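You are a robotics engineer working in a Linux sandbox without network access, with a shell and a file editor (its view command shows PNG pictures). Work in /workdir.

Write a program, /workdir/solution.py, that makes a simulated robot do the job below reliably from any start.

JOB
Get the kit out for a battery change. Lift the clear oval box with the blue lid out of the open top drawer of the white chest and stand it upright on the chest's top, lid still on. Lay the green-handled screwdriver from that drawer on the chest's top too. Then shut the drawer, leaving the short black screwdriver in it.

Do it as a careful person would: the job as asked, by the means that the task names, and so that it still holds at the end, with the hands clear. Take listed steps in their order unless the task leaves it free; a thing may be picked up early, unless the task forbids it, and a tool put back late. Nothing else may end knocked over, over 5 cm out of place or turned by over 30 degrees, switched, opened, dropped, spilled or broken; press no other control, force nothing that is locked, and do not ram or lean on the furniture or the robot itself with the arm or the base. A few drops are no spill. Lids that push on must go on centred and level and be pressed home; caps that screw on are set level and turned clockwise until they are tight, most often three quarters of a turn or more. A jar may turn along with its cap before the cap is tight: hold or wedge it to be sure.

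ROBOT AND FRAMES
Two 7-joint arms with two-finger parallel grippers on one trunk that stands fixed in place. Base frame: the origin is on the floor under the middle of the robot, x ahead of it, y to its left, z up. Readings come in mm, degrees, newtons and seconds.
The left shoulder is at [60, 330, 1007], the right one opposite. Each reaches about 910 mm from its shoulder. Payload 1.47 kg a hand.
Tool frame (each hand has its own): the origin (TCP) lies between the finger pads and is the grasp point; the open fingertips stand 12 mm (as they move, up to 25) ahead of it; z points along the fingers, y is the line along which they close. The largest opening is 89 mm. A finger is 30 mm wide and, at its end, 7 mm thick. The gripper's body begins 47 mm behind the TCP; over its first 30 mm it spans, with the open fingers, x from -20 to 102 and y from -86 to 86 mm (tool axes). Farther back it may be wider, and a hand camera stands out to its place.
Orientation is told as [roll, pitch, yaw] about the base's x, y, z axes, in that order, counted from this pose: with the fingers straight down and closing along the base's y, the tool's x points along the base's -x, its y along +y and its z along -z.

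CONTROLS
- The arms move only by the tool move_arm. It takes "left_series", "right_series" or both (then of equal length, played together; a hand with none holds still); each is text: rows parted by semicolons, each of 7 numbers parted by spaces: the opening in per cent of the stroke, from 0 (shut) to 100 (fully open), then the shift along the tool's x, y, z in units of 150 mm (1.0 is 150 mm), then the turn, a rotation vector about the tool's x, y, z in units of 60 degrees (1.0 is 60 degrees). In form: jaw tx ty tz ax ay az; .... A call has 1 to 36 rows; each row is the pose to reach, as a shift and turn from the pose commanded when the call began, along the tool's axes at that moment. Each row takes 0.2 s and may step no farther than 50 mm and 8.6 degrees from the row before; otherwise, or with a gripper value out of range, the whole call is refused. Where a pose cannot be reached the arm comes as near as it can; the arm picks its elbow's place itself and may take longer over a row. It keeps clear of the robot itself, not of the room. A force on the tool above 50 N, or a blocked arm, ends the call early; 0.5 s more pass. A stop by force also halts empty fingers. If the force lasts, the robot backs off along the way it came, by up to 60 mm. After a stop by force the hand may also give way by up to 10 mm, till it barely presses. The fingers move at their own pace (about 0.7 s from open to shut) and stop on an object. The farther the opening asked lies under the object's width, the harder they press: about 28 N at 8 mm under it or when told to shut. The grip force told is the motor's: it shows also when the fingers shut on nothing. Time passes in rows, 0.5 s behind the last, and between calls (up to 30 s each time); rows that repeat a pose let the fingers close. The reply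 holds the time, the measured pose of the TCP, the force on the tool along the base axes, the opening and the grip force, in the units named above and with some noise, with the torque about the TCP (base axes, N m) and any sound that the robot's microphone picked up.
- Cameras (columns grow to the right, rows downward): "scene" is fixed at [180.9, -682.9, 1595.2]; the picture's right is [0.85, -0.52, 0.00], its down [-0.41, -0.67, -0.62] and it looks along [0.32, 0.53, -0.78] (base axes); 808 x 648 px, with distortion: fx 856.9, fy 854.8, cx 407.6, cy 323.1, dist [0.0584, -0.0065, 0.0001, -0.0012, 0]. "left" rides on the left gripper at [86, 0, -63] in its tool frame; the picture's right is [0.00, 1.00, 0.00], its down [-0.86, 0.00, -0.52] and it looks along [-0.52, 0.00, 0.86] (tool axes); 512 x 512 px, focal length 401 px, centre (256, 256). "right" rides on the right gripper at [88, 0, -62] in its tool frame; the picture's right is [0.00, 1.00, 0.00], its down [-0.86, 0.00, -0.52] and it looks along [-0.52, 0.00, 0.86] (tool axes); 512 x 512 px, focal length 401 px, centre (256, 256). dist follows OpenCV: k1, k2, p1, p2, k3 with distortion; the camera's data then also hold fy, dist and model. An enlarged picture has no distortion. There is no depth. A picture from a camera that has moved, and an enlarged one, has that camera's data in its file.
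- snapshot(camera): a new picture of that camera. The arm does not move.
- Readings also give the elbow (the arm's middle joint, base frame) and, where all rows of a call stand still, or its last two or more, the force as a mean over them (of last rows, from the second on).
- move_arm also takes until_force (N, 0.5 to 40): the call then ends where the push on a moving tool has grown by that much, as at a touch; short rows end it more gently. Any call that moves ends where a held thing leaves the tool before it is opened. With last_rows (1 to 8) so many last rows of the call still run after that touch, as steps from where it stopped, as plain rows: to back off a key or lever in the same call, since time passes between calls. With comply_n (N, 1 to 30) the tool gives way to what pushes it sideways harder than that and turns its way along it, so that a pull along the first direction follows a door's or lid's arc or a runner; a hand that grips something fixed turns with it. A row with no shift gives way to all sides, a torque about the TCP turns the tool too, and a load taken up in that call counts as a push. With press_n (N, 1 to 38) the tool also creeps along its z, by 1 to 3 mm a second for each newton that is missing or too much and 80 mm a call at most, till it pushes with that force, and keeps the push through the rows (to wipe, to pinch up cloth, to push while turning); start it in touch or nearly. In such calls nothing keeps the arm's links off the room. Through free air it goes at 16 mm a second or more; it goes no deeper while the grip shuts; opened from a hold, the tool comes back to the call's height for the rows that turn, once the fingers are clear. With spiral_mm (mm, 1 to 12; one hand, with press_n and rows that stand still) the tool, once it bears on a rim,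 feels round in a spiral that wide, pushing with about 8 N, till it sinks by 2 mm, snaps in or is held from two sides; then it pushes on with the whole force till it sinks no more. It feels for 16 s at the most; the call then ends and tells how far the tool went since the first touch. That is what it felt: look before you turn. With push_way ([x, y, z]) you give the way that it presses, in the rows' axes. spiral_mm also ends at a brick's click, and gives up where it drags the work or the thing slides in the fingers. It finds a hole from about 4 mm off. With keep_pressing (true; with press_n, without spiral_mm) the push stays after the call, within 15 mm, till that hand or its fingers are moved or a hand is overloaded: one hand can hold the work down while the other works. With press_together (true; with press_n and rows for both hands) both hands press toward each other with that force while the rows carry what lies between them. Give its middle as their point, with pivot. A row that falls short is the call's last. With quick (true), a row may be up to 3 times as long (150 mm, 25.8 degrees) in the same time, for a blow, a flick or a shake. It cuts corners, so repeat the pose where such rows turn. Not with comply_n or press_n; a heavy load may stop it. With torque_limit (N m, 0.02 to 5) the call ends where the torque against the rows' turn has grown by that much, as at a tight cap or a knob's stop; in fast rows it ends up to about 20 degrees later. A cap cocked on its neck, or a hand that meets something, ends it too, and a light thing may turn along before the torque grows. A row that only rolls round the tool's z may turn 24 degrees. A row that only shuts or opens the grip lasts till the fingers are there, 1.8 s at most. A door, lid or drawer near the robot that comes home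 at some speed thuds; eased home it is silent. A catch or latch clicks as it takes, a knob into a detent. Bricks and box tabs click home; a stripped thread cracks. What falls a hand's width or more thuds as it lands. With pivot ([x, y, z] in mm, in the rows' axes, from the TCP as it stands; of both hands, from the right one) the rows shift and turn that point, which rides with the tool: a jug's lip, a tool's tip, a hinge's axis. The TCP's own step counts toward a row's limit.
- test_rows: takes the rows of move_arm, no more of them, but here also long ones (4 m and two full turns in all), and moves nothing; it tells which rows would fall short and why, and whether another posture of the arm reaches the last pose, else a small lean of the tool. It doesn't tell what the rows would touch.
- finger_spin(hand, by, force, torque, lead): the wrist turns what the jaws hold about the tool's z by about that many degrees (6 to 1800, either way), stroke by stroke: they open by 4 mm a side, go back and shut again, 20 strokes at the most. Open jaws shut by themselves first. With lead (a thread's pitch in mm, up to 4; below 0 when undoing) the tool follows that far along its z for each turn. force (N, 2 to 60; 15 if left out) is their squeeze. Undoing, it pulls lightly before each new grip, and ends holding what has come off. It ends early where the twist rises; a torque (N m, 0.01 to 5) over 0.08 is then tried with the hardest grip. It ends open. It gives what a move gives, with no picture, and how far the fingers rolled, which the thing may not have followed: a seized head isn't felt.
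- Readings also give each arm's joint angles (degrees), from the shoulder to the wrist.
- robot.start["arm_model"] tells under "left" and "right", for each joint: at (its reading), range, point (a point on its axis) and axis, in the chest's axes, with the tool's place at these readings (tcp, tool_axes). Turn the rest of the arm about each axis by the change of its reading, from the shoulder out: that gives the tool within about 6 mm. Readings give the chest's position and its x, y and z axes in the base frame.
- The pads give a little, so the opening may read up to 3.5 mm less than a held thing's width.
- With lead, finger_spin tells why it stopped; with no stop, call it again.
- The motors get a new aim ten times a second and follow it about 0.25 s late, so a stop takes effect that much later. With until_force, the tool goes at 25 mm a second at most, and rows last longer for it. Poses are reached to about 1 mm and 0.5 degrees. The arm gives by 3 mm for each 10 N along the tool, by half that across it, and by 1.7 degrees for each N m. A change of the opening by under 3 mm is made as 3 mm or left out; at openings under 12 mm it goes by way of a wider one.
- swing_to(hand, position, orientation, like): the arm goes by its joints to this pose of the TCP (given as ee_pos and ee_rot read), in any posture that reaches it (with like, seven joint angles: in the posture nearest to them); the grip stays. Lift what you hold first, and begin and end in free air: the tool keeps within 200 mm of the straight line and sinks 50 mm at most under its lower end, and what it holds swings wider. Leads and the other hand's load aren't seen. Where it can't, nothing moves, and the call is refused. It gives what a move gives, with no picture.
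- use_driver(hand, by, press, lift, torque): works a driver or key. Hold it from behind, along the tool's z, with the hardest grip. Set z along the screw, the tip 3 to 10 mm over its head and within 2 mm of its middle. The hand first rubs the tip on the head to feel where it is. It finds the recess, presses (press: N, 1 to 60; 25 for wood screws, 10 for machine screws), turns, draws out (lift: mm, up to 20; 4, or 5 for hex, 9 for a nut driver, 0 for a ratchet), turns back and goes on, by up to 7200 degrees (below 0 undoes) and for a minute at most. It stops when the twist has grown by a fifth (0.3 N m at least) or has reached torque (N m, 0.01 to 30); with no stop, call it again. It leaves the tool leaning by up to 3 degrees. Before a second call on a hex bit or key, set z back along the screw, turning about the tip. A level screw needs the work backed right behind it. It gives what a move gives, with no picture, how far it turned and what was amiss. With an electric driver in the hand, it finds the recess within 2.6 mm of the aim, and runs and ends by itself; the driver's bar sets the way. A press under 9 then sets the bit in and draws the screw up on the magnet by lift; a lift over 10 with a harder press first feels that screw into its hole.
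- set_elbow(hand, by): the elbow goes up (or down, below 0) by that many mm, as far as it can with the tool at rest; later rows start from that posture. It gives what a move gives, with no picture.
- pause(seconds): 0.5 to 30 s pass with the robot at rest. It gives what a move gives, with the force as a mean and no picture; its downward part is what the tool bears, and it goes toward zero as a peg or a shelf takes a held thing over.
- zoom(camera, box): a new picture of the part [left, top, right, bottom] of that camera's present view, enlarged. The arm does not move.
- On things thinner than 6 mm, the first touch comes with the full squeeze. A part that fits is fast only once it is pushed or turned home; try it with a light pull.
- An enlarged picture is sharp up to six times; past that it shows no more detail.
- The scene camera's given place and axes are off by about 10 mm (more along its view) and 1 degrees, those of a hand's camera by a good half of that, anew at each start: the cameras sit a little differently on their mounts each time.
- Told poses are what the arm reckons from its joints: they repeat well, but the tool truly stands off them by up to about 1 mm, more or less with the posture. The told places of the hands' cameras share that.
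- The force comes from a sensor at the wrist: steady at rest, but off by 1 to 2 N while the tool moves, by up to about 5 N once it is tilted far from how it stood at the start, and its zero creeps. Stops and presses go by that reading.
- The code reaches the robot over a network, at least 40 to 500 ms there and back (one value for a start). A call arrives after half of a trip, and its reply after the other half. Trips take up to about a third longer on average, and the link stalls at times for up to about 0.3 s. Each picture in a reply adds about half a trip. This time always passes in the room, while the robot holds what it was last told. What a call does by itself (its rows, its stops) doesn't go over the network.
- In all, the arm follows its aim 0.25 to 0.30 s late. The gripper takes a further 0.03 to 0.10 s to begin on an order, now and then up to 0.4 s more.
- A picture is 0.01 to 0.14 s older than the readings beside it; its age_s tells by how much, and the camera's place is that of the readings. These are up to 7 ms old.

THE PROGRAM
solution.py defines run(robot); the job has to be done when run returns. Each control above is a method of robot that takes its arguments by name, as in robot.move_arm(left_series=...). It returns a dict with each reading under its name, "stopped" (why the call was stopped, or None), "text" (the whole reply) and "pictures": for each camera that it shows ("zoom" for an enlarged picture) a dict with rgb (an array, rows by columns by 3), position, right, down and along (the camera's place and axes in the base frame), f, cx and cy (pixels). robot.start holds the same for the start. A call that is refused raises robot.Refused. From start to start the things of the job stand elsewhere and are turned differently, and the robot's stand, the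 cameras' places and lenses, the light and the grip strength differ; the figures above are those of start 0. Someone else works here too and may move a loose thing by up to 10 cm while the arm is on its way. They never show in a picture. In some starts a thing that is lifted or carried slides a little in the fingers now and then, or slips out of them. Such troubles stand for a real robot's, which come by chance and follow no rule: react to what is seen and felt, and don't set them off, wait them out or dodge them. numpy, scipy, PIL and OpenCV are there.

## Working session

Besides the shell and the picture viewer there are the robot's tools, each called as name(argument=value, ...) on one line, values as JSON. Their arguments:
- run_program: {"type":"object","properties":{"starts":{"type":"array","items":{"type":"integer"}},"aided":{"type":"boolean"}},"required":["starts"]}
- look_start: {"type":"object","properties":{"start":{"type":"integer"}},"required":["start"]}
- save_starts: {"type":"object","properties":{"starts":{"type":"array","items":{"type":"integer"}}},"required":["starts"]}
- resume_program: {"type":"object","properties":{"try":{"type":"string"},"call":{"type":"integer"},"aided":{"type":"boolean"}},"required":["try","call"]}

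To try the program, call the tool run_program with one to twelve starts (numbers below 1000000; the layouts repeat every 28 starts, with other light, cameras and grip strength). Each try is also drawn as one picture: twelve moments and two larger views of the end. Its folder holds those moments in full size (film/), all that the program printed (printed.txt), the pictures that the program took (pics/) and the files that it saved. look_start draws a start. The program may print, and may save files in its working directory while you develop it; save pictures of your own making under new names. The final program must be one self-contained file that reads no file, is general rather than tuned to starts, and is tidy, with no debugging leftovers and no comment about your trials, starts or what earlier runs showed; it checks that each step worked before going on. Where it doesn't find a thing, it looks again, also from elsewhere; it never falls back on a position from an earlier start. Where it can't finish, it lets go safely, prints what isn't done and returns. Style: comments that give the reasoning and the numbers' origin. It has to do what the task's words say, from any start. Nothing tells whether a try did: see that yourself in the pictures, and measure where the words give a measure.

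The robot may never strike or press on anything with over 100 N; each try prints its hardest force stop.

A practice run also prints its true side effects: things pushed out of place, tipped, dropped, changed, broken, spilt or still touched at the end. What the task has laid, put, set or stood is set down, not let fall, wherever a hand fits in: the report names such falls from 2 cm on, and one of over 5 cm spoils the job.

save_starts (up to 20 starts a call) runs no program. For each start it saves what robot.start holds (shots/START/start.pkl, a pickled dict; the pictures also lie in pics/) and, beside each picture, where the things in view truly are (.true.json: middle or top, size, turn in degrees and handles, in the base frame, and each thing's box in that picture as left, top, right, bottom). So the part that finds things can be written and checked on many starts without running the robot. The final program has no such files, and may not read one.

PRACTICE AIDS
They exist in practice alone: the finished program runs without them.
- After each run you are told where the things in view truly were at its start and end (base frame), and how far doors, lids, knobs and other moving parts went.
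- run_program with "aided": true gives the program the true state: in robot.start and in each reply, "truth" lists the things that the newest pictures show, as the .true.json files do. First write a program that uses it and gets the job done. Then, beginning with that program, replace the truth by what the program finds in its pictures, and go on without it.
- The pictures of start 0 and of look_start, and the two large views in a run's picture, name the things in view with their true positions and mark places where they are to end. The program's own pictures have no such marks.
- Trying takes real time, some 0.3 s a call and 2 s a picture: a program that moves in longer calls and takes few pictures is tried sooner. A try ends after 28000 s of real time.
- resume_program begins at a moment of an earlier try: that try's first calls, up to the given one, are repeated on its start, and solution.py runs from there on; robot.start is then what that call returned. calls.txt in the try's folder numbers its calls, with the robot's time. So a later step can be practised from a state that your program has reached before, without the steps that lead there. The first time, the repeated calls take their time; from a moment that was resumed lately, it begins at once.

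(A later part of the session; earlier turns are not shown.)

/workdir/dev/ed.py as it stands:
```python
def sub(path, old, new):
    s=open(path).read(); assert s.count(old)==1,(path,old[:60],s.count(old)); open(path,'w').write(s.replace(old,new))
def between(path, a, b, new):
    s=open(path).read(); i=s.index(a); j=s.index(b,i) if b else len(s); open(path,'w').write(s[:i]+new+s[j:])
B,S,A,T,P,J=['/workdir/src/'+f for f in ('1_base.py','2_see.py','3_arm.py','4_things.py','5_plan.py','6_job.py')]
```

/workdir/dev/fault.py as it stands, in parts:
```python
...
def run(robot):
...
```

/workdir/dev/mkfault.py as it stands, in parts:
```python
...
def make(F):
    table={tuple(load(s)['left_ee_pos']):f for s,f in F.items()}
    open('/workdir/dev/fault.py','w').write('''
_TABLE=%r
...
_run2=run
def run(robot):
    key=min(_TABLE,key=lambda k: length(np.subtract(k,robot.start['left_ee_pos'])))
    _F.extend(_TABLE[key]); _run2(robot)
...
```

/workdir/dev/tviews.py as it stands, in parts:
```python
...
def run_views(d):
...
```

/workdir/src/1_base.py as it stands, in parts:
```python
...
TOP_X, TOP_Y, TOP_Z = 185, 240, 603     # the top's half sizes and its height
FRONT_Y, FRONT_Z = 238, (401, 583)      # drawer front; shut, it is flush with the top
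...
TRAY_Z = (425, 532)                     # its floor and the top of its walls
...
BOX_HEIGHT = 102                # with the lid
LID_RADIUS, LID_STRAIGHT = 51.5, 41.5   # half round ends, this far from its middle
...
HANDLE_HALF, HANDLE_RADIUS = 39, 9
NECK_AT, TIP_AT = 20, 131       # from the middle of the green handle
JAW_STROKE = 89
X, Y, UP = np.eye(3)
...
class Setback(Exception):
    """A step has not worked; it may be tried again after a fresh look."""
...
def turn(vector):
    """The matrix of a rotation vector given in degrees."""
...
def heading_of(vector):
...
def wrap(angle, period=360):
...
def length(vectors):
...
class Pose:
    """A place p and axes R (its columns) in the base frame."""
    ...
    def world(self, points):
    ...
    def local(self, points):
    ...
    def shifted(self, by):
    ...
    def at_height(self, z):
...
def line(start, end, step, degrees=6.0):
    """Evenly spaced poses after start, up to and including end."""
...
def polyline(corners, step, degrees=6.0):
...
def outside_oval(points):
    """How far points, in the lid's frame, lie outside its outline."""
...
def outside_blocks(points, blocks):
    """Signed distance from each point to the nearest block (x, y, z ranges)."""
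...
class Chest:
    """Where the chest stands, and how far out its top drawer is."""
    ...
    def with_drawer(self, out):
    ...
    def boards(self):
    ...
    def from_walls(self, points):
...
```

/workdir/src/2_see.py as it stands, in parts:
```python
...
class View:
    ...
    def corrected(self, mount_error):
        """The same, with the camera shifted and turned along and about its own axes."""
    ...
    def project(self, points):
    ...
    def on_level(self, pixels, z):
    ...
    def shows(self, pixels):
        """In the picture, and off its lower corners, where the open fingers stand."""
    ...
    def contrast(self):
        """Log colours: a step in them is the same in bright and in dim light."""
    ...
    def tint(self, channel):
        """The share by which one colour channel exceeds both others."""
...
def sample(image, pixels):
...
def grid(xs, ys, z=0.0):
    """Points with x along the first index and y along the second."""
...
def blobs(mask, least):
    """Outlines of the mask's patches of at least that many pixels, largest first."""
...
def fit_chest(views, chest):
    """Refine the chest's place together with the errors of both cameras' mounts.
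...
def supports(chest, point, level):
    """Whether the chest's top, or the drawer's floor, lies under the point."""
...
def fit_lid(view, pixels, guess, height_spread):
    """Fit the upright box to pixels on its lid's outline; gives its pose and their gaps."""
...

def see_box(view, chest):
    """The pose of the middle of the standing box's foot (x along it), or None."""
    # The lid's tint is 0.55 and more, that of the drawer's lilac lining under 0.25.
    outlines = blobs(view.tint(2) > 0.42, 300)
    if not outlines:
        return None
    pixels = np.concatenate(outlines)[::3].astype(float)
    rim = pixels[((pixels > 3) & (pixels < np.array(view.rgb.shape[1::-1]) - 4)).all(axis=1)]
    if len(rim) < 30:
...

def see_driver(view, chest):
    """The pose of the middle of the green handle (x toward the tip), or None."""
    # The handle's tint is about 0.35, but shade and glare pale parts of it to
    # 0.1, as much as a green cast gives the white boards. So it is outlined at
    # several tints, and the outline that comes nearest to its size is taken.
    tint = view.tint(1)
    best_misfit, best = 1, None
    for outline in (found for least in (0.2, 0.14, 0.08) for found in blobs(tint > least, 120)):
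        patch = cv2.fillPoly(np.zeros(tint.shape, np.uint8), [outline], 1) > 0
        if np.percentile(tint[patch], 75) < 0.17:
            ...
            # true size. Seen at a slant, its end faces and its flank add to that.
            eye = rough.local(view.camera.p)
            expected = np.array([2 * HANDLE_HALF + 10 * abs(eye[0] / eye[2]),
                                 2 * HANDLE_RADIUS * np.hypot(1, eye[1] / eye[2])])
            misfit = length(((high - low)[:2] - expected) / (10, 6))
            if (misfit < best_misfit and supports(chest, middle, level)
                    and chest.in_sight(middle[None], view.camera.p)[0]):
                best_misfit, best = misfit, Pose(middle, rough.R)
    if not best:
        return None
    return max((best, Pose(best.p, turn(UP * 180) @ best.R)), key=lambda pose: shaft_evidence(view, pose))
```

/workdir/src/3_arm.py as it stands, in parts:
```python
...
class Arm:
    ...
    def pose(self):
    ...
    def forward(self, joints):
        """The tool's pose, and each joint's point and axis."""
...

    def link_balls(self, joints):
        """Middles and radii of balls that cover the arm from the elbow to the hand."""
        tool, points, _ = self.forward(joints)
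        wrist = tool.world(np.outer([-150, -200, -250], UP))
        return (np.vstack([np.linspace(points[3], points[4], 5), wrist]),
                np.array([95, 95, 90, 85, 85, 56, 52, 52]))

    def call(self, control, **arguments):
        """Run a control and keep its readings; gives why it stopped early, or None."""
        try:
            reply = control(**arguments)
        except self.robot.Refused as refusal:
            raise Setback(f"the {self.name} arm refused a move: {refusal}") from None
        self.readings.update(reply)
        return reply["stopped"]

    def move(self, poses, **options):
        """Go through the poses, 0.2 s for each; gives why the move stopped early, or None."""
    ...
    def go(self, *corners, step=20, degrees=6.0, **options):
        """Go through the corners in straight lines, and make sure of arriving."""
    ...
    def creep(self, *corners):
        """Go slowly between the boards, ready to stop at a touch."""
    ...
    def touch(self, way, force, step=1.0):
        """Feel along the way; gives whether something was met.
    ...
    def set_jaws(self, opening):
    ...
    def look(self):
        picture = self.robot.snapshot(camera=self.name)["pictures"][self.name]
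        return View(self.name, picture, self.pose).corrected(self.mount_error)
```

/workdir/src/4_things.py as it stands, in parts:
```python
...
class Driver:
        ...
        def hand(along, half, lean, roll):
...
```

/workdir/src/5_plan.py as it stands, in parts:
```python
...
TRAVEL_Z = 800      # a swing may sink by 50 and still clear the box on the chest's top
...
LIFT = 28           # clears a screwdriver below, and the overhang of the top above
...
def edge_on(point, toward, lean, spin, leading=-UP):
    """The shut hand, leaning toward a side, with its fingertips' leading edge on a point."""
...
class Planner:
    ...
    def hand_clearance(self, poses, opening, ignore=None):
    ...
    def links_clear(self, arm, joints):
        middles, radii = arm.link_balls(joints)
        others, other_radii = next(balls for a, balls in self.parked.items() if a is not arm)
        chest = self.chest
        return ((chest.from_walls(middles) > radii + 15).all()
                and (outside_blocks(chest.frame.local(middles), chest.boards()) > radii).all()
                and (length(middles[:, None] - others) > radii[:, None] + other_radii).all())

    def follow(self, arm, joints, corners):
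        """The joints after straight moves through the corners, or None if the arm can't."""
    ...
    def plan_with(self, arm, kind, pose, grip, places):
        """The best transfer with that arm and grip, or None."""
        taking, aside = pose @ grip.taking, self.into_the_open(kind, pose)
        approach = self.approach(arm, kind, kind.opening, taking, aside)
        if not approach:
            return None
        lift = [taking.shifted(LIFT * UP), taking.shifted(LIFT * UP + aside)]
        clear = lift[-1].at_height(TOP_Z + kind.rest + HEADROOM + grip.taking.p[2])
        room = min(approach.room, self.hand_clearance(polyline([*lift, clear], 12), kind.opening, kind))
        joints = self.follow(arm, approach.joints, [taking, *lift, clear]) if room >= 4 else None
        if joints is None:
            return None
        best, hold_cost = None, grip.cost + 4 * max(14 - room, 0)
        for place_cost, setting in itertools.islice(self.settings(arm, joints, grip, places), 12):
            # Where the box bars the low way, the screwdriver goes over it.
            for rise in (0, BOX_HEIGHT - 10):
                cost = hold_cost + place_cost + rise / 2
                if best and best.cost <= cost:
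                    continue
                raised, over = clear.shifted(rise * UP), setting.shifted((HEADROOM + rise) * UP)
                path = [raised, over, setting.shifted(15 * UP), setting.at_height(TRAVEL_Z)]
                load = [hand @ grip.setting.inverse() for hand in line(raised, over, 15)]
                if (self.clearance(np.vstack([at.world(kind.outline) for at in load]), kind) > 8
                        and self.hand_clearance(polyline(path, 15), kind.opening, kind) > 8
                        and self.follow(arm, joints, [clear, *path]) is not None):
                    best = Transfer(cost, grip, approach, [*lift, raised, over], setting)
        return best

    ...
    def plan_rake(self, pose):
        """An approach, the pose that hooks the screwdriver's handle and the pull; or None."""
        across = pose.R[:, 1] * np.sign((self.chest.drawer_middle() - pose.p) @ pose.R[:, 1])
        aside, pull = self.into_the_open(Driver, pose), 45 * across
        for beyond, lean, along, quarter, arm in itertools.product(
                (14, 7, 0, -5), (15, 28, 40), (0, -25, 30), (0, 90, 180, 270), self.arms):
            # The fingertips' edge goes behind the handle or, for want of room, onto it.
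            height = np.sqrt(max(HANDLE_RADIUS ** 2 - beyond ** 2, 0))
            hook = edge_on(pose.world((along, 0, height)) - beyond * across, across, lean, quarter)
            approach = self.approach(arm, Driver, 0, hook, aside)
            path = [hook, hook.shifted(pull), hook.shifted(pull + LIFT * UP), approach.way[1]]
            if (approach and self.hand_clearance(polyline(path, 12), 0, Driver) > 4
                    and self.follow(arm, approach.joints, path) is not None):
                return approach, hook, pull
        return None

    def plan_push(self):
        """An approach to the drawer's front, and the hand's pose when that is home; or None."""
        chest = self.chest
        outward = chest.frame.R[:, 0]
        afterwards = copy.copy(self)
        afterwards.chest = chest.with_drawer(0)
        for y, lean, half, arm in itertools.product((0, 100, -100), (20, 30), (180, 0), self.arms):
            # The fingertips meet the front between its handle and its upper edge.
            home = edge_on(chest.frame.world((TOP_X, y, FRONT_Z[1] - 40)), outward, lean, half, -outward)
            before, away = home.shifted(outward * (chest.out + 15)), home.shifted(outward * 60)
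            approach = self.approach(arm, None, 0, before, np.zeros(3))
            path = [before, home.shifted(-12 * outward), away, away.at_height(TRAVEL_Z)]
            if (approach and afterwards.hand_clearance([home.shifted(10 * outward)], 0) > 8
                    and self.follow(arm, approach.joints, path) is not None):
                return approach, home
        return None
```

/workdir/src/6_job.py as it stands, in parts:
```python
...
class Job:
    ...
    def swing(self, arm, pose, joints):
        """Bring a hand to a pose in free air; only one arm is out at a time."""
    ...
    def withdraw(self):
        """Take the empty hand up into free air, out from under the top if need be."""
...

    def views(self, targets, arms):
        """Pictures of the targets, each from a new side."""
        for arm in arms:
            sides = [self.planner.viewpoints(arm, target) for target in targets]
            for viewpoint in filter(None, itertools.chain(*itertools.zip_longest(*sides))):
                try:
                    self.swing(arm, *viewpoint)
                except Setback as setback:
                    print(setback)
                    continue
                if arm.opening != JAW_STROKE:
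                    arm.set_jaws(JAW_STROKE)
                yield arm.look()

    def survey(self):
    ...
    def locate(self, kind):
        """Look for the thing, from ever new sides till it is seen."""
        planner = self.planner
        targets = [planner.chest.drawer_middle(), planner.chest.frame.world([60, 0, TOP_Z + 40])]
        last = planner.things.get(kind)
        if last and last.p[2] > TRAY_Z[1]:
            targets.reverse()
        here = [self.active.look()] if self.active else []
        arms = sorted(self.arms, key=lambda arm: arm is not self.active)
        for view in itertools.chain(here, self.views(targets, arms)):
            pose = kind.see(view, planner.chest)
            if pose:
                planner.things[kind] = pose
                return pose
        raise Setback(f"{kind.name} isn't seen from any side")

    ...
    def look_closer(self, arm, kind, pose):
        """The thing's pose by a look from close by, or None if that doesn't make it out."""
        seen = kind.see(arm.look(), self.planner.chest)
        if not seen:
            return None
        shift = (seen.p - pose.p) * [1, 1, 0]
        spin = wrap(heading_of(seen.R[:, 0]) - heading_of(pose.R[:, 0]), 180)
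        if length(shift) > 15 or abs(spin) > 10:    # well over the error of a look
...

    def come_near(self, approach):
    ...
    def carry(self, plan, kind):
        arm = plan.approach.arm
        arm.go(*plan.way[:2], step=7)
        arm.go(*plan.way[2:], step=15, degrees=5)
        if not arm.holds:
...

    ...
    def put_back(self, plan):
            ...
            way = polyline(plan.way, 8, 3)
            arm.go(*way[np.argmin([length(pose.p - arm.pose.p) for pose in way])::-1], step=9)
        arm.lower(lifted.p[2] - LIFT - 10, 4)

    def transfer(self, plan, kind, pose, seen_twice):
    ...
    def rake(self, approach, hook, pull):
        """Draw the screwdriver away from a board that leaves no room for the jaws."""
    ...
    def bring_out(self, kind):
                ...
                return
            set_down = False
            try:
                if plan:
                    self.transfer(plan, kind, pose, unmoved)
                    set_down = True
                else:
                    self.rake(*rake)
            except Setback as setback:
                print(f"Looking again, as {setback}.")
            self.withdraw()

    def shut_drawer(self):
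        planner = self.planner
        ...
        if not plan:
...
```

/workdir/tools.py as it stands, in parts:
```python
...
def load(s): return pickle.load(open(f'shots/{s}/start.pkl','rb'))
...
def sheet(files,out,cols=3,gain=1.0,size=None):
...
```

```bash
cd /workdir && cat > dev/cache.py <<'E'
# collects all calibrated views of aided runs, with the truth
import sys; sys.path.insert(0,'dev')
from tviews import *
def all_views(pats=('runs/009_*','runs/015_*','runs/017_*','runs/01[89]_*','runs/02*_*')):
    for d in sorted(sum((glob.glob(p) for p in pats),[])):
        if not os.path.exists(d+'/views.pkl'): continue
        R=list(run_views(d))
        if not any(T for *_,T in R): continue
        cf=d+'/cal.pkl'
        if not os.path.exists(cf):
            sv=[v for f,v,p,T in R if p['mount'] is None]
            ch,err,ag=fit_chest(sv,Chest(*R[len(sv)][2]['chest'])); pickle.dump((ch.numbers,err),open(cf,'wb'))
        n,err=pickle.load(open(cf,'rb'))
        for f,v,p,T in R:
            ch=Chest(*n[:3],n[3] if p['chest'] is None else p['chest'][3])
            yield f,v.corrected(err[v.hand]),ch,p['who'],T
E
cat > dev/t5.py <<'E'
import sys; sys.path.insert(0,'dev')
from cache import *
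def parts(view,pose):
    strip = grid(np.arange(HANDLE_HALF + 6, TIP_AT - 20, 2.0), np.arange(-8, 8.1, 1.0))
    pixels = view.project(pose.world(strip))
    grey = sample(view.contrast(), pixels).mean(axis=2)
    left, right = grey[:, 4:-4] - grey[:, :-8], grey[:, 4:-4] - grey[:, 8:]
    ridge = np.sqrt(np.maximum(left * right, 0)).max(axis=1) * view.shows(pixels[:, 8])
    waist = grid(NECK_AT + np.arange(-3, 3.1), np.arange(-13, 13, 0.5))
    width = (sample(view.tint(1), view.project(pose.world(waist))) > 0.2).sum(axis=1).mean() / 2
    return np.median(ridge),width
out=[];ims=[]
for f,v,ch,who,T in all_views():
    s=see_driver(v,ch); t=T.get('cross-head screwdriver')
    if not s or not t: continue
    if abs(wrap(heading_of(s.R[:,0])-t['yaw']))>90: s=Pose(s.p,turn(UP*180)@s.R)
    a=parts(v,s); b=parts(v,Pose(s.p,turn(UP*180)@s.R))
    m=(a[0]-b[0])/0.05-(a[1]-b[1])/2
    im=sample(v.rgb,v.project(s.world(grid(np.arange(-140,140,0.5),np.arange(-20,20,0.5))))).transpose(1,0,2)
    out.append((m,f[5:],'close' if 'take' in who else 'far',np.round(a,2).tolist(),np.round(b,2).tolist(),im))
out.sort(key=lambda o:o[0])
for o in out[:30]: print(round(o[0],1),*o[1:5])
print(len(out),np.percentile([o[0] for o in out if o[2]=='far'],[1,5,10,25,50]))
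sheet([np.clip(o[5]*(110/o[5].mean()),0,255).astype(np.uint8) for o in out[:30]],'pics/a.png',2)
E
python3 dev/t5.py
```

```text
-5.2 017_start116/pics/090_right.png close [0.0, 14.86] [0.34, 18.07]
-3.8 017_start116/pics/077_left.png far [0.34, 12.71] [0.54, 12.86]
-3.6 017_start118/pics/028_left.png close [0.0, 11.64] [0.03, 5.57]
-3.5 017_start118/pics/033_left.png close [0.0, 11.79] [0.03, 5.86]
-3.4 017_start116/pics/085_right.png close [0.18, 12.86] [0.43, 16.21]
-3.0 015_start90/pics/033_left.png close [0.0, 11.86] [0.05, 7.93]
-1.8 015_start90/pics/028_left.png close [0.0, 11.86] [0.04, 9.71]
-0.9 017_start112/pics/083_right.png close [0.0, 15.86] [0.0, 14.07]
0.0 009_start10/pics/045_right.png far [0.0, 8.36] [0.0, 8.21]
0.2 017_start118/pics/043_left.png far [0.0, 10.79] [0.01, 11.64]
0.4 009_start11/pics/028_left.png close [0.0, 11.93] [0.03, 13.71]
0.4 017_start118/pics/008_right.png far [0.03, 11.79] [0.0, 11.57]
0.5 017_start118/pics/044_left.png far [0.0, 10.86] [0.01, 12.29]
0.8 009_start10/pics/044_right.png far [0.01, 7.86] [0.0, 9.21]
1.2 017_start119/pics/085_right.png far [0.0, 8.86] [0.02, 12.14]
1.7 017_start115/pics/113_right.png far [0.07, 14.14] [0.0, 14.64]
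1.8 017_start125/pics/030_right.png close [0.05, 11.29] [0.0, 13.0]
2.1 017_start116/pics/034_right.png far [0.0, 12.71] [0.01, 17.5]
2.1 015_start90/pics/045_left.png far [0.0, 11.5] [0.04, 17.21]
2.1 015_start91/pics/064_right.png close [0.0, 10.43] [0.0, 14.71]
2.2 015_start90/pics/046_left.png far [0.0, 11.43] [0.02, 16.79]
2.3 015_start90/pics/008_right.png far [0.07, 12.07] [0.0, 13.79]
2.4 015_start94/pics/118_right.png far [0.12, 13.29] [0.0, 13.43]
2.5 017_start119/pics/075_right.png close [0.0, 3.86] [0.04, 10.29]
2.5 015_start97/pics/062_right.png close [0.0, 8.29] [0.06, 15.57]
2.5 015_start87/pics/007_left.png far [0.01, 11.07] [0.0, 15.93]
2.6 009_start14/pics/007_left.png far [0.05, 12.93] [0.01, 16.5]
2.6 015_start87/pics/011_right.png far [0.05, 12.36] [0.02, 16.21]
2.7 017_start122/pics/120_right.png far [0.14, 13.36] [0.01, 13.43]
2.7 017_start122/pics/140_right.png far [0.14, 13.43] [0.01, 13.36]
403 [0.5 2.7 3.7 5.1 7.4]
```

View /workdir/pics/a.png

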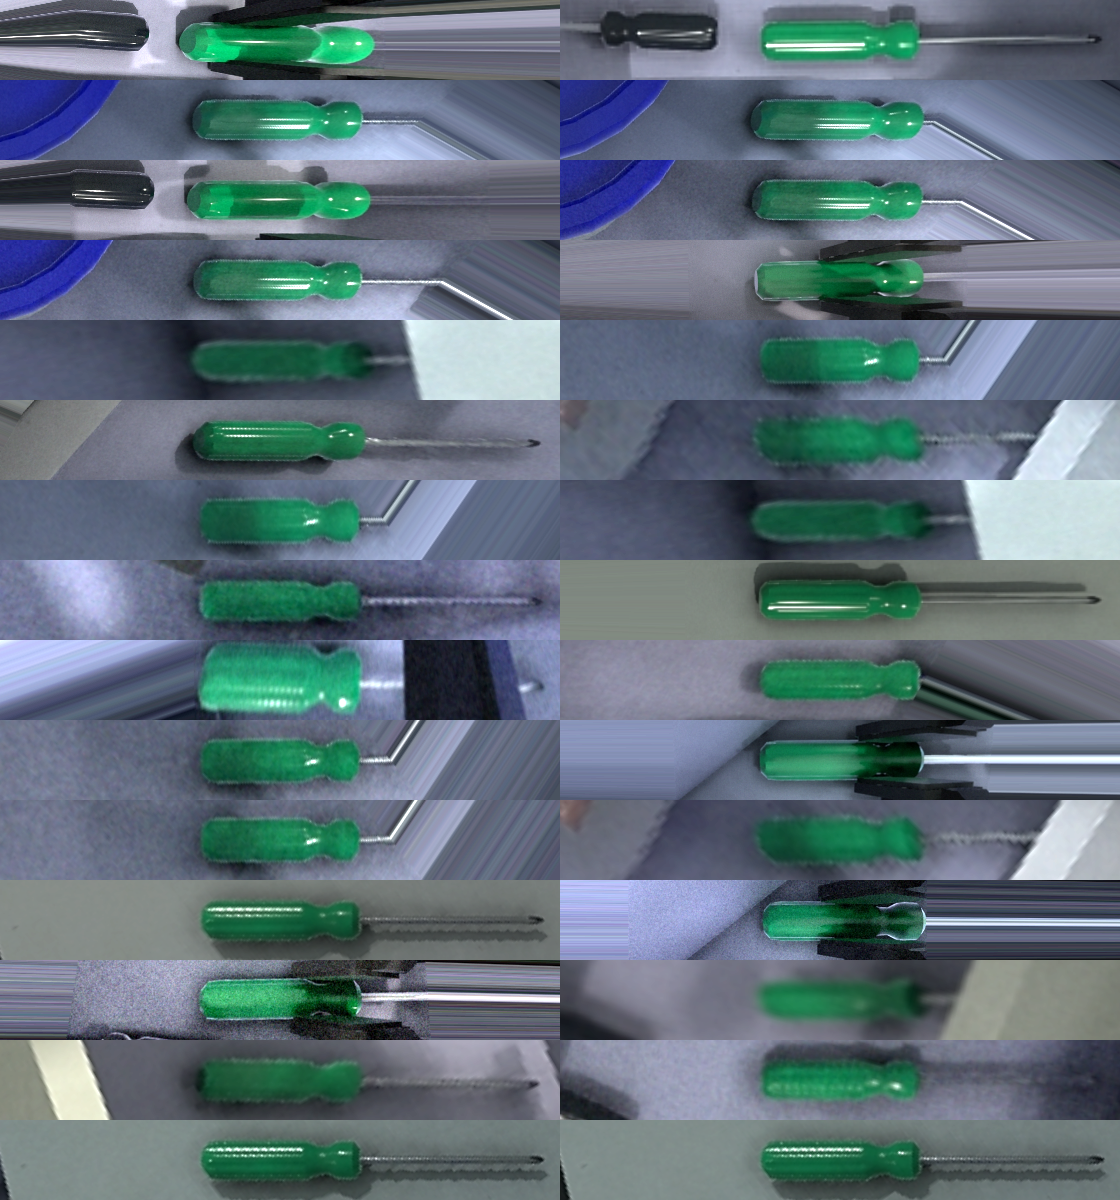

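```bash
cd /workdir && cat > dev/t6.py <<'E'
import sys; sys.path.insert(0,'dev')
from cache import *
if not os.path.exists('/tmp/drv.pkl'):
    D=[]
    for f,v,ch,who,T in all_views():
        s=see_driver(v,ch); t=T.get('cross-head screwdriver')
        if not s or not t: continue
        if abs(wrap(heading_of(s.R[:,0])-t['yaw']))>90: s=Pose(s.p,turn(UP*180)@s.R)
        D.append((f,s.p,s.R))
    pickle.dump(D,open('/tmp/drv.pkl','wb'))
D={f:Pose(p,R) for f,p,R in pickle.load(open('/tmp/drv.pkl','rb'))}
def parts(view,pose):
    strip = grid(HANDLE_HALF + np.arange(5, 24.0), np.arange(-7, 7.1, 0.5))
    pixels = view.project(pose.world(strip))
    grey = cv2.blur(sample(view.contrast(), pixels).mean(axis=2),(1,3))
    left, right = grey[:, 7:-7] - grey[:, :-14], grey[:, 7:-7] - grey[:, 14:]
    ridge = np.sqrt(np.maximum(left * right, 0)).max(axis=1) * view.shows(pixels[:, 14])
    waist = grid(NECK_AT + np.arange(-12, 12.1), np.arange(-14, 14, 0.25))
    tint=sample(view.tint(1), view.project(pose.world(waist)))
    green=tint>0.5*np.percentile(tint,85)
    width=(green.shape[1]-green.argmax(1)-green[:,::-1].argmax(1))/4*green.any(1)
    notch=(np.minimum(np.maximum.accumulate(width),np.maximum.accumulate(width[::-1])[::-1])-width).mean()
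    return np.median(ridge),notch
out=[]
for f,v,ch,who,T in all_views():
    if f not in D or 'take' in who: continue
    s=D[f]
    a=parts(v,s); b=parts(v,Pose(s.p,turn(UP*180)@s.R))
    m=(np.tanh(np.array(a)/[0.1,1.0])-np.tanh(np.array(b)/[0.1,1.0])).sum()
    im=sample(v.rgb,v.project(s.world(grid(np.arange(-140,140,0.5),np.arange(-20,20,0.5))))).transpose(1,0,2)
    out.append((m,f[5:],'close' if 'take' in who else 'far',np.round(a,2).tolist(),np.round(b,2).tolist(),im))
out.sort(key=lambda o:o[0])
for o in out[:16]: print(round(o[0],2),*o[1:5])
print(len(out),np.percentile([o[0] for o in out],[1,5,10,25,50]))
np.set_printoptions(precision=2)
print(np.percentile([o[3]+o[4] for o in out],[1,10,50,90,99],axis=0))
E
python3 dev/t6.py
```

```text
0.26 017_start119/pics/085_right.png far [0.0, 1.25] [0.03, 0.27]
0.37 017_start116/pics/139_left.png far [0.13, 0.25] [0.09, 0.0]
0.44 015_start90/pics/046_left.png far [0.0, 2.16] [0.02, 0.31]
0.48 015_start90/pics/045_left.png far [0.0, 2.21] [0.05, 0.04]
0.52 009_start10/pics/045_right.png far [0.0, 0.61] [0.0, 0.02]
0.56 015_start88/pics/094_left.png far [0.12, 0.31] [0.06, 0.03]
0.6 015_start87/pics/011_right.png far [0.0, 1.43] [0.02, 0.13]
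0.62 009_start10/pics/044_right.png far [0.0, 0.8] [0.0, 0.04]
0.63 015_start88/pics/093_left.png far [0.14, 0.23] [0.05, 0.0]
0.67 017_start116/pics/138_left.png far [0.13, 0.3] [0.05, 0.0]
0.68 017_start118/pics/044_left.png far [0.0, 2.11] [0.02, 0.09]
0.69 009_start31/pics/010_right.png far [0.0, 1.52] [0.01, 0.07]
0.7 017_start118/pics/043_left.png far [0.0, 2.19] [0.01, 0.18]
0.72 017_start115/pics/134_left.png far [0.21, 0.42] [0.08, 0.0]
0.74 017_start116/pics/034_right.png far [0.0, 1.91] [0.02, 0.04]
0.79 015_start90/pics/103_left.png far [0.0, 2.17] [0.0, 0.19]
329 [0.5 0.8 1.2 1.5 1.7]
[[0.   0.3  0.   0.  ]
 [0.11 1.08 0.   0.  ]
 [0.34 1.62 0.01 0.06]
 [0.54 2.04 0.04 0.16]
 [0.69 2.43 0.13 0.42]]
```

```bash
cd /workdir && python3 - <<'E'
import sys; sys.path.insert(0,'/workdir/dev')
from ed import *
between(S,"def see_box(view, chest):","def see_driver",'''def see_box(view, chest, glimpse=False):
    """The pose of the middle of the standing box's foot (x along it), or None.

    Most of the lid must show, or a box on its side could pass. From close by, a glimpse will do.
    """
    # The lid's tint is 0.55 and more, that of the drawer's lilac lining under 0.25.
    blue = (view.tint(2) > 0.42).astype(np.uint8)
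    pixels = np.concatenate([np.empty((0, 2)), *blobs(blue, 300)])[::3]
    rim = pixels[((pixels > 3) & (pixels < np.array(blue.shape[::-1]) - 4)).all(axis=1)]
    face = grid(np.arange(-90, 91, 10), np.arange(-45, 46, 10), BOX_HEIGHT)
    face = face[outside_oval(face) < 0]
    best_count, best = 0, None
    for level in (TRAY_Z[0], TOP_Z):
        if len(rim) < 30 or view.camera.p[2] < level + BOX_HEIGHT + 50:
            continue
        flat = view.on_level(pixels, level + BOX_HEIGHT)[:, :2].astype(np.float32)
        middle, _, angle = cv2.minAreaRect(flat)
        for heading in angle + np.arange(0, 180, 45):
            pose, gaps = fit_lid(view, rim, Pose((*middle, level), turn(UP * heading)), 2)
            # The lid's size tells its height within 8 mm. Above that, it rests on a screwdriver.
            if abs(pose.p[2] - level) < 8:
                pose, gaps = fit_lid(view, rim, pose.at_height(level), 0.01)
            fits = np.abs(gaps) < 1.5
            # It takes 30 mm each of a straight side and of a round end to fix its place and turn.
            along = np.abs(pose.local(view.on_level(rim[fits], pose.p[2] + BOX_HEIGHT))[:, 0])
            bands = np.unique((along - LID_STRAIGHT) // 5)
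            fixed = min((bands < 0).sum(), (bands >= 0).sum()) >= 6
            spots = view.project(pose.world(face))
            shown = (sample(blue, spots) * view.shows(spots)).mean() > (0.2 if glimpse else 0.6)
            if (fits.sum() > best_count and fixed and shown and (gaps > 3).mean() < 0.02
                    and -8 < pose.p[2] - level < 22 and supports(chest, pose.p, level)):
                best_count, best = fits.sum(), pose
    return best


def tip_evidence(view, pose):
    """How much, from 0 to 2, speaks for the tip lying on the +x side of a handle at that pose."""
    # The shaft shows as a ridge, light or dark, right behind the handle.
    strip = grid(HANDLE_HALF + np.arange(5, 24), np.arange(-7, 7.1, 0.5))
    pixels = view.project(pose.world(strip))
    grey = cv2.blur(sample(view.contrast(), pixels).mean(axis=2), (1, 3))
    left, right = grey[:, 7:-7] - grey[:, :-14], grey[:, 7:-7] - grey[:, 14:]
    ridge = np.sqrt(np.maximum(left * right, 0)).max(axis=1) * view.shows(pixels[:, 14])
    # The handle's neck, on the same side, shows as a notch in its outline.
    waist = grid(NECK_AT + np.arange(-12, 13), np.arange(-14, 14, 0.25))
    tint = sample(view.tint(1), view.project(pose.world(waist)))
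    green = tint > np.percentile(tint, 85) / 2
    width = (28 - (green.argmax(axis=1) + green[:, ::-1].argmax(axis=1)) / 4) * green.any(axis=1)
    filled = np.minimum(np.maximum.accumulate(width), np.maximum.accumulate(width[::-1])[::-1])
    # The wrong side gives up to 0.04 and 0.2, the right one about 0.3 and 1.6.
    return np.tanh(np.median(ridge) / 0.1) + np.tanh(np.mean(filled - width))


''')
sub(S,'''def see_driver(view, chest):
    """The pose of the middle of the green handle (x toward the tip), or None."""''','''def see_driver(view, chest, glimpse=False):
    """The pose of the middle of the green handle (x toward the tip), or None.

    A glimpse may leave it in doubt which way round it lies.
    """''')
between(S,"    if not best:\n        return None\n    return max(",None,'''    if not best:
        return None
    reverse = Pose(best.p, turn(UP * 180) @ best.R)
    lead = tip_evidence(view, best) - tip_evidence(view, reverse)
    if abs(lead) < 0.6 and not glimpse:
        return None
    return best if lead > 0 else reverse
''')
between(A,"    def link_balls","    def call(",'''    def link_balls(self, joints):
        """Middles and radii of balls that cover the arm from the elbow on; the last is the hand."""
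        tool, points, _ = self.forward(joints)
        wrist = tool.world([-250 * UP, -200 * UP, -150 * UP, (20, 0, -60)])
        return (np.vstack([np.linspace(points[3], points[4], 5), wrist]),
                np.array([95, 95, 90, 85, 85, 52, 52, 56, 100]))

''')
sub(P,'''        return ((chest.from_walls(middles) > radii + 15).all()
                and (outside_blocks(chest.frame.local(middles), chest.boards()) > radii).all()
                and (length(middles[:, None] - others) > radii[:, None] + other_radii).all())''','''        room = np.minimum(chest.from_walls(middles) - 15,
                          outside_blocks(chest.frame.local(middles), chest.boards()))
        # Against the furniture, the hand is tested by its true outline instead.
        return ((room > radii)[:-1].all()
                and (length(middles[:, None] - others) > radii[:, None] + other_radii).all())''')
sub(P,'''            path = [hook, hook.shifted(pull), hook.shifted(pull + LIFT * UP), approach.way[1]]
            if (approach and self.hand_clearance''','''            if not approach:
                continue
            path = [hook, hook.shifted(pull), hook.shifted(pull + LIFT * UP), approach.way[1]]
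            if (self.hand_clearance''')
between(P,"    def plan_push(self):",None,'''    def pushes(self):
        """Approaches to the drawer's front, each with the hand's pose when that is home."""
        frame = self.chest.frame
        outward = frame.R[:, 0]
        afterwards = copy.copy(self)
        afterwards.chest = self.chest.with_drawer(0)
        for y, lean, half, arm in itertools.product((0, 100, -100), (20, 30), (180, 0), self.arms):
            # The fingertips meet the front between its handle and its upper edge.
            spot = frame.world((TOP_X, y, FRONT_Z[1] - 40))
            home = edge_on(spot, outward, lean, half, leading=-outward)
            before, away = home.shifted(outward * (self.chest.out + 15)), home.shifted(outward * 60)
            approach = self.approach(arm, None, 0, before, np.zeros(3))
            path = [before, home.shifted(-12 * outward), away, away.at_height(TRAVEL_Z)]
            if (approach and afterwards.hand_clearance([home.shifted(10 * outward)], 0) > 8
                    and self.follow(arm, approach.joints, path) is not None):
                yield approach, home


''')
sub(J,'''                if arm.opening != JAW_STROKE:
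                    arm.set_jaws(JAW_STROKE)
                yield arm.look()
''','''                yield arm.open_look()
''')
sub(J,"here = [self.active.look()]","here = [self.active.open_look()]")
sub(A,'''.corrected(self.mount_error)
''','''.corrected(self.mount_error)

    def open_look(self):
        """A look with the fingers out of the way."""
        if self.opening != JAW_STROKE:
            self.set_jaws(JAW_STROKE)
        return self.look()
''')
sub(J,"seen = kind.see(arm.look(), self.planner.chest)","seen = kind.see(arm.look(), self.planner.chest, glimpse=True)")
sub(J,"        arm.go(*plan.way[:2], step=7)\n","        arm.creep(*plan.way[:2])\n")
sub(J,'''            arm.go(*way[np.argmin([length(pose.p - arm.pose.p) for pose in way])::-1], step=9)
''','''            reached = np.argmin([length(pose.p - arm.pose.p) for pose in way])
            arm.move(polyline([arm.pose, *way[reached::-1]], 9))
''')
between(J,"    def shut_drawer(self):","def run(robot)",'''    def push(self, approach, home):
        planner, arm = self.planner, approach.arm
        outward = planner.chest.frame.R[:, 0]
        self.come_near(approach)
        arm.creep(home.shifted(outward * (planner.chest.out + 15)))
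        # A drawer may take 35 N; more than that is a jam, and isn't forced.
        jammed = arm.touch(min((home.p - arm.pose.p) @ outward + 22, 0) * outward, 40, step=4)
        shut = False
        for force in () if jammed else (10, 25, 38):
            # Its catch draws it in from 12 mm on. It is shut if the front
            # then stands firm, flush with the top within the fit's 5 mm.
            firm = arm.touch(-50 * outward, force, step=1.4)
            shut = firm and (arm.pose.p - home.p) @ outward < 5
            if shut:
                break
        planner.chest = planner.chest.with_drawer(max((arm.pose.p - home.p) @ outward, 0))
        arm.move(line(arm.pose, arm.pose.shifted(50 * outward), 10))
        if not shut:
            raise Setback(f"the drawer stopped {planner.chest.out:.0f} mm short of home")

    def shut_drawer(self):
        plans = itertools.islice(self.planner.pushes(), 3)
        if not any(self.attempt(self.push, *plan) for plan in plans):
            raise Setback("no hand gets the drawer home")


''')
sub(J,'''            set_down = False
            try:
                if plan:
                    self.transfer(plan, kind, pose, unmoved)
                    set_down = True
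                else:
                    self.rake(*rake)
            except Setback as setback:
                print(f"Looking again, as {setback}.")
            self.withdraw()
''','''            if plan:
                set_down = self.attempt(self.transfer, plan, kind, pose, unmoved)
            else:
                self.attempt(self.rake, *rake)
''')
sub(J,'''    def views(self, targets, arms):''','''    def attempt(self, action, *arguments):
        """Try the action and take the hand clear; gives whether it worked."""
        try:
            action(*arguments)
            return True
        except Setback as setback:
            print(f"Setback: {setback}.")
            return False
        finally:
            self.withdraw()

    def views(self, targets, arms):''')
sub(J,'''                try:
                    self.swing(arm, *viewpoint)
                except Setback as setback:
                    print(setback)
                    continue
                yield arm.open_look()
''','''                if self.attempt(self.swing, arm, *viewpoint):
                    yield arm.open_look()
''')
E
cat dev/tplan.py
```

```text
import sys,time; sys.path.insert(0,'.')
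from tools import *
exec(''.join(open(f).read() for f in sorted(glob.glob('src/[1-6]_*.py'))))
np.set_printoptions(precision=1,suppress=True,linewidth=200)
def setup(s):
    class R: start=load(s)
    T=truth(s); j=Job(R); C=T['drawer chest top']['top']; j.planner.chest=Chest(C[0],C[1],135,300)
    tb=T['blue box lid']; td=T['cross-head screwdriver']
    return j,Pose([*tb['centre'][:2],425],turn(UP*tb['yaw'])),Pose(td['centre'],turn(UP*td['yaw']))@Pose(-46*X,np.eye(3))
if __name__=='__main__':
  for s in map(int,sys.argv[1:]):
    j,b,d=setup(s); pl=j.planner; print(s,'views',[[len(list(pl.viewpoints(a,t))) for a in j.arms] for t in (pl.chest.drawer_middle(),pl.chest.frame.world([60,0,643]))])
    for k,p in((Box,b),(Driver,d)):
        t=time.time(); pl.things[k]=p; r=pl.plan_transfer(k,p,list(k.grips()))
        if not r: print('   NONE',k.name); continue
        e=r.setting@r.grip.setting.inverse(); pl.things[k]=e; l=pl.chest.frame.inverse()@e
        print('  ',k.name,r.approach.arm.name,round(r.cost),r.grip.cost,'room',round(r.approach.room),r.grip.taking.p,r.grip.taking.R[:,2],'place',l.p,round(heading_of(l.R[:,0])),'z',round(r.way[2].p[2]),'margin',round(pl.edge_margin(k,e)),'%.1fs'%(time.time()-t))
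    r=pl.plan_push(); print('   push',r and (r[0].arm.name,r[0].entry,pl.chest.frame.local(r[1].p)))
```

```bash
cd /workdir && sed -i "s/    r=pl.plan_push().*/    print('   push',[(r[0].arm.name,r[0].entry.round(),pl.chest.frame.local(r[1].p).round()) for r in itertools.islice(pl.pushes(),3)])/" dev/tplan.py && (for s in "0 1 2 3" "4 5 6 7" "8 9 10 11" "12 13 14 15"; do python3 dev/tplan.py $s > /tmp/tp_${s%% *}.txt & done; python3 dev/tviews.py runs/015_* runs/017_* > /tmp/tv.txt 2>&1; wait); cat /tmp/tp_{0,4,8,12}.txt | sed 's/array//g' | cut -c1-230; cat /tmp/tv.txt | grep -v MOVED | cut -c1-170
```

```text
0 views [[7, 6], [5, 7]]
   the oval box left 10 0 room 21 [  0.  -47.8 120.6] [ 0.  0. -1.] place [ 53. -60. 603.] 75 z 756 margin 70 0.6s
   the green screwdriver right 30 0.0 room 15 [10.   0.  15.7] [ 0.  0. -1.] place [-17. 140. 612.] -15 z 660 margin 73 4.4s
   push [('left', ([  3., -11.,   1., 165.,  51.,  17.,  91.]), ([ 208., -100.,  560.])), ('left', ([ -4., -12.,   4., 166.,  79.,  22.,  61.]), ([ 211., -100.,  556.]))]
1 views [[7, 6], [1, 7]]
   the oval box right 2 0 room 35 [  0.  -47.8 120.6] [ 0.  0. -1.] place [ 53. -60. 603.] 105 z 756 margin 70 1.0s
   the green screwdriver right 13 0.0 room 15 [10.   0.  15.7] [ 0.  0. -1.] place [-37. 120. 612.] 0 z 660 margin 91 0.3s
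   push [('left', ([ 37., -14.,  -8., 171.,  43.,   5., 121.]), ([208.,   0., 560.])), ('left', ([ 38., -14.,  -9., 171.,  43.,   5., -58.]), ([208.,   0., 560.])), ('left', ([ 57., -14., -27., 164., 116.,   2.,  49.]), ([211.,   
2 views [[7, 6], [1, 5]]
   the oval box left 45 0 room 21 [  0.   47.8 120.6] [ 0.  0. -1.] place [ 73.  60. 603.] -90 z 756 margin 61 0.7s
   the green screwdriver right 80 0.0 room 15 [10.   0.  15.7] [ 0.  0. -1.] place [-67. 120. 612.] -105 z 752 margin 75 9.8s
   push [('left', ([ 24.,  -9.,  -4., 165.,  51.,  10., 105.]), ([208.,   0., 560.])), ('left', ([ 24.,  -9.,  -4., 165.,  51.,  10., -75.]), ([208.,   0., 560.])), ('left', ([ 21., -10.,  -3., 164.,  95.,  12.,  61.]), ([211.,   
3 views [[7, 7], [0, 5]]
   the oval box left 101 0 room 36 [  0.  -47.8 120.6] [ 0.  0. -1.] place [103.  80. 603.] 90 z 756 margin 31 0.5s
   the green screwdriver right 87 0.0 room 15 [10.   0.  15.7] [ 0.  0. -1.] place [-37. 120. 612.] -75 z 752 margin 80 9.3s
   push [('left', ([ 50.,  -8., -11., 167.,  31.,   1., 143.]), ([208., 100., 560.]))]
4 views [[7, 7], [1, 7]]
   the oval box right 6 0 room 60 [  0.  -47.8 120.6] [ 0.  0. -1.] place [ 23. -80. 603.] -165 z 756 margin 71 0.8s
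   the green screwdriver right 101 50.0 room 4 [10.  -3.4 19.1] [ 0.   0.2 -1. ] place [-37. 120. 612.] 0 z 663 margin 91 4.1s
   push [('left', ([ 38., -14.,  -9., 171.,  43.,   5., 121.]), ([208.,   0., 560.])), ('left', ([ 38., -14.,  -9., 171.,  43.,   5., -58.]), ([208.,   0., 560.])), ('left', ([ 57., -14., -27., 164., 116.,   2.,  49.]), ([211.,   
5 views [[7, 6], [5, 7]]
   the oval box left 16 0 room 35 [  0.  -47.8 120.6] [ 0.  0. -1.] place [ 53. -60. 603.] 105 z 756 margin 70 0.3s
   the green screwdriver right 39 24.0 room 15 [12.7  0.  20. ] [-0.4  0.  -0.9] place [-37. 140. 612.] 0 z 664 margin 91 4.8s
   push [('left', ([ 16., -19.,  -3., 173.,  48.,  13., 102.]), ([208.,   0., 560.])), ('left', ([ 16., -19.,  -3., 173.,  48.,  13., -77.]), ([208.,   0., 560.])), ('left', ([ 15., -20.,  -3., 173.,  85.,  15.,  65.]), ([211.,   
6 views [[7, 7], [0, 5]]
   the oval box left 99 0 room 57 [  0.   47.8 120.6] [ 0.  0. -1.] place [103.  80. 603.] -90 z 756 margin 30 1.8s
   the green screwdriver right 98 24.0 room 14 [12.7  0.  20. ] [-0.4  0.  -0.9] place [-47.  20. 612.] 75 z 756 margin 91 19.8s
   push [('left', ([ 51.,  -8., -11., 167.,  31.,   1., 143.]), ([208., 100., 560.]))]
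7 views [[7, 6], [5, 7]]
   the oval box left 2 0 room 22 [  0.  -47.8 120.6] [ 0.  0. -1.] place [ 53. -60. 603.] 90 z 756 margin 80 0.4s
   the green screwdriver right 77 36.0 room 6 [14.8  0.  20.4] [-0.6  0.  -0.8] place [ 53. 140. 612.] 180 z 664 margin 91 3.3s
   push [('left', ([  3., -11.,   1., 165.,  51.,  17.,  91.]), ([ 208., -100.,  560.])), ('left', ([ -4., -12.,   4., 166.,  79.,  22.,  61.]), ([ 211., -100.,  556.]))]
8 views [[7, 6], [1, 5]]
   the oval box left 50 0 room 35 [  0.  -47.8 120.6] [ 0.  0. -1.] place [ 73.  60. 603.] 90 z 756 margin 61 0.2s
   the green screwdriver right 82 0.0 room 15 [10.   0.  15.7] [ 0.  0. -1.] place [-77. 120. 612.] -75 z 752 margin 80 21.7s
   push [('left', ([ 23., -10.,  -4., 165.,  51.,  10., 105.]), ([208.,   0., 560.])), ('left', ([ 24., -10.,  -4., 165.,  51.,  10., -75.]), ([208.,   0., 560.])), ('left', ([ 21., -10.,  -3., 164.,  95.,  13.,  62.]), ([211.,   
9 views [[7, 7], [0, 7]]
   the oval box right 7 0 room 53 [  0.  -47.8 120.6] [ 0.  0. -1.] place [ 23. -60. 603.] 180 z 756 margin 69 0.6s
   the green screwdriver right 5 0.0 room 15 [10.   0.  15.7] [ 0.  0. -1.] place [ 43. 120. 612.] 180 z 660 margin 97 0.4s
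   push [('left', ([ 41.,  -5.,  -9., 162.,  46.,   5., 122.]), ([208.,   0., 560.])), ('left', ([ 41.,  -5.,  -9., 162.,  46.,   5., -58.]), ([208.,   0., 560.])), ('left', ([ 59.,  -4., -25., 156., 114.,   5.,  55.]), ([211.,   
10 views [[7, 6], [5, 7]]
   the oval box right 6 0 room 57 [  0.   47.8 120.6] [ 0.  0. -1.] place [ 23. -80. 603.] -15 z 756 margin 71 0.8s
   the green screwdriver right 102 62.0 room 4 [11.2  3.9 21.9] [-0.2 -0.2 -1. ] place [ 43. 120. 612.] -165 z 666 margin 99 1.6s
   push [('left', ([  3., -11.,   1., 165.,  51.,  17.,  91.]), ([ 208., -100.,  560.])), ('left', ([ -4., -12.,   4., 166.,  79.,  22.,  61.]), ([ 211., -100.,  556.]))]
11 views [[7, 6], [5, 7]]
   the oval box left 12 0 room 41 [  0.  -47.8 120.6] [ 0.  0. -1.] place [ 53. -60. 603.] 105 z 756 margin 70 0.1s
   the green screwdriver right 13 0.0 room 15 [10.   0.  15.7] [ 0.  0. -1.] place [ 33. 120. 612.] -150 z 660 margin 93 0.5s
   push [('left', ([ 16., -19.,  -3., 173.,  48.,  13., 102.]), ([208.,   0., 560.])), ('left', ([ 16., -19.,  -3., 173.,  48.,  13., -78.]), ([208.,   0., 560.])), ('left', ([ 15., -20.,  -3., 173.,  85.,  15.,  65.]), ([211.,   
12 views [[7, 6], [5, 7]]
   the oval box right 6 0 room 32 [  0.  -47.8 120.6] [ 0.  0. -1.] place [ 23. -80. 603.] -150 z 756 margin 75 0.6s
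   the green screwdriver right 1 0.0 room 15 [10.   0.  15.7] [ 0.  0. -1.] place [ 43. 120. 612.] 180 z 660 margin 97 0.4s
   push [('left', ([  3., -11.,   1., 165.,  51.,  17.,  91.]), ([ 208., -100.,  560.])), ('left', ([ -4., -12.,   4., 166.,  79.,  22.,  61.]), ([ 211., -100.,  556.]))]
13 views [[7, 6], [1, 7]]
   the oval box right 7 0 room 39 [  0.   47.8 120.6] [ 0.  0. -1.] place [ 43. -40. 603.] 60 z 756 margin 70 1.0s
   the green screwdriver right 161 90.0 room 4 [28.7 -4.1 23.4] [-0.4  0.2 -0.9] place [-17. 160. 612.] 0 z 667 margin 71 3.2s
   push [('left', ([ 37., -14.,  -8., 171.,  43.,   5., 121.]), ([208.,   0., 560.])), ('left', ([ 38., -14.,  -9., 171.,  43.,   5., -58.]), ([208.,   0., 560.])), ('left', ([ 57., -14., -27., 164., 115.,   2.,  49.]), ([211.,   
14 views [[7, 6], [5, 7]]
   the oval box right 6 0 room 66 [  0.  -47.8 120.6] [ 0.  0. -1.] place [ 23. -80. 603.] -165 z 756 margin 71 0.4s
   the green screwdriver right 1 0.0 room 15 [10.   0.  15.7] [ 0.  0. -1.] place [ 43. 120. 612.] -165 z 660 margin 99 0.8s
   push [('left', ([  3., -11.,   1., 165.,  51.,  17.,  91.]), ([ 208., -100.,  560.])), ('left', ([ -4., -12.,   4., 166.,  80.,  22.,  61.]), ([ 211., -100.,  556.]))]
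15 views [[7, 7], [0, 5]]
   the oval box left 95 0 room 70 [  0.  -47.8 120.6] [ 0.  0. -1.] place [103.  80. 603.] 90 z 756 margin 31 1.3s
   the green screwdriver right 83 0.0 room 14 [10.   0.  15.7] [ 0.  0. -1.] place [-27. 120. 612.] -120 z 752 margin 82 11.8s
   push [('left', ([ 51.,  -8., -11., 167.,  31.,   1., 143.]), ([208., 100., 560.]))]
runs/015_start87/pics/055_right.png the green screwdriver transfer/take/g/look_closer/look [-6.7  1.   0.  -0.7]
runs/015_start87/pics/060_right.png the green screwdriver transfer/take/g/look_closer/look [-8.8  0.7 -0.  -0.1]
runs/017_start115/pics/083_right.png the green screwdriver transfer/take/g/look_closer/look [-7.3 -2.4  0.  -1. ]
runs/017_start116/pics/090_right.png the green screwdriver transfer/take/g/look_closer/look [ -7.6  -2.7   0.  178.7]
runs/017_start117/pics/077_left.png the green screwdriver _locate/g/locate/views/look [ 2.5  6.4 -1.2  2.8]
chest 16 mean [-0.8  2.9  0.1 -1.6 95.3] sd [1.2 1.1 0.2 0.4 3.3] max [ 3.4  4.9  0.4  2.2 99.2]
tips 32 mean [ 0.2  0.3 -0.1  0.1] sd [0.9 0.8 1.  0.9] max [1.8 1.8 1.8 2.2]
mount 32 mean [ 1.   1.9  0.3  0.   0.  -0.1] sd [3.2 3.8 7.3 0.4 0.3 0.5] max [ 8.2  8.8 17.9  1.   0.8  1.1]
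('the green screwdriver', False, False) 170 mean [-0.5  0.1 -0.3  0.1] sd [1.6 1.7 0.5 0.9] max [5.1 6.4 2.  3.4]
('the oval box', False, False) 92 mean [-0.1  0.1 -0.   0.2] sd [1.4 1.6 0.4 0.6] max [5.7 4.  0.9 1.9]
('the oval box', False, True) 53 mean [ 0.4 -0.2 -0.   0.2] sd [1.5 1.6 0.2 0.6] max [4.4 3.  0.8 2.7]
('the green screwdriver', True, False) 51 mean [-2.3  0.4 -0.1  3.5] sd [ 2.5  1.7  0.4 24.8] max [  8.8   4.1   1.3 178.7]
('the green screwdriver', False, True) 52 mean [-0.9 -0.3 -0.  -0.1] sd [1.3 1.5 0.4 0.8] max [3.  3.2 0.8 3. ]
('the green screwdriver', True, True) 2 mean [-5.2  0.5  0.  -0.5] sd [0.6 0.5 0.  0.5] max [5.8 1.  0.  1. ]
```

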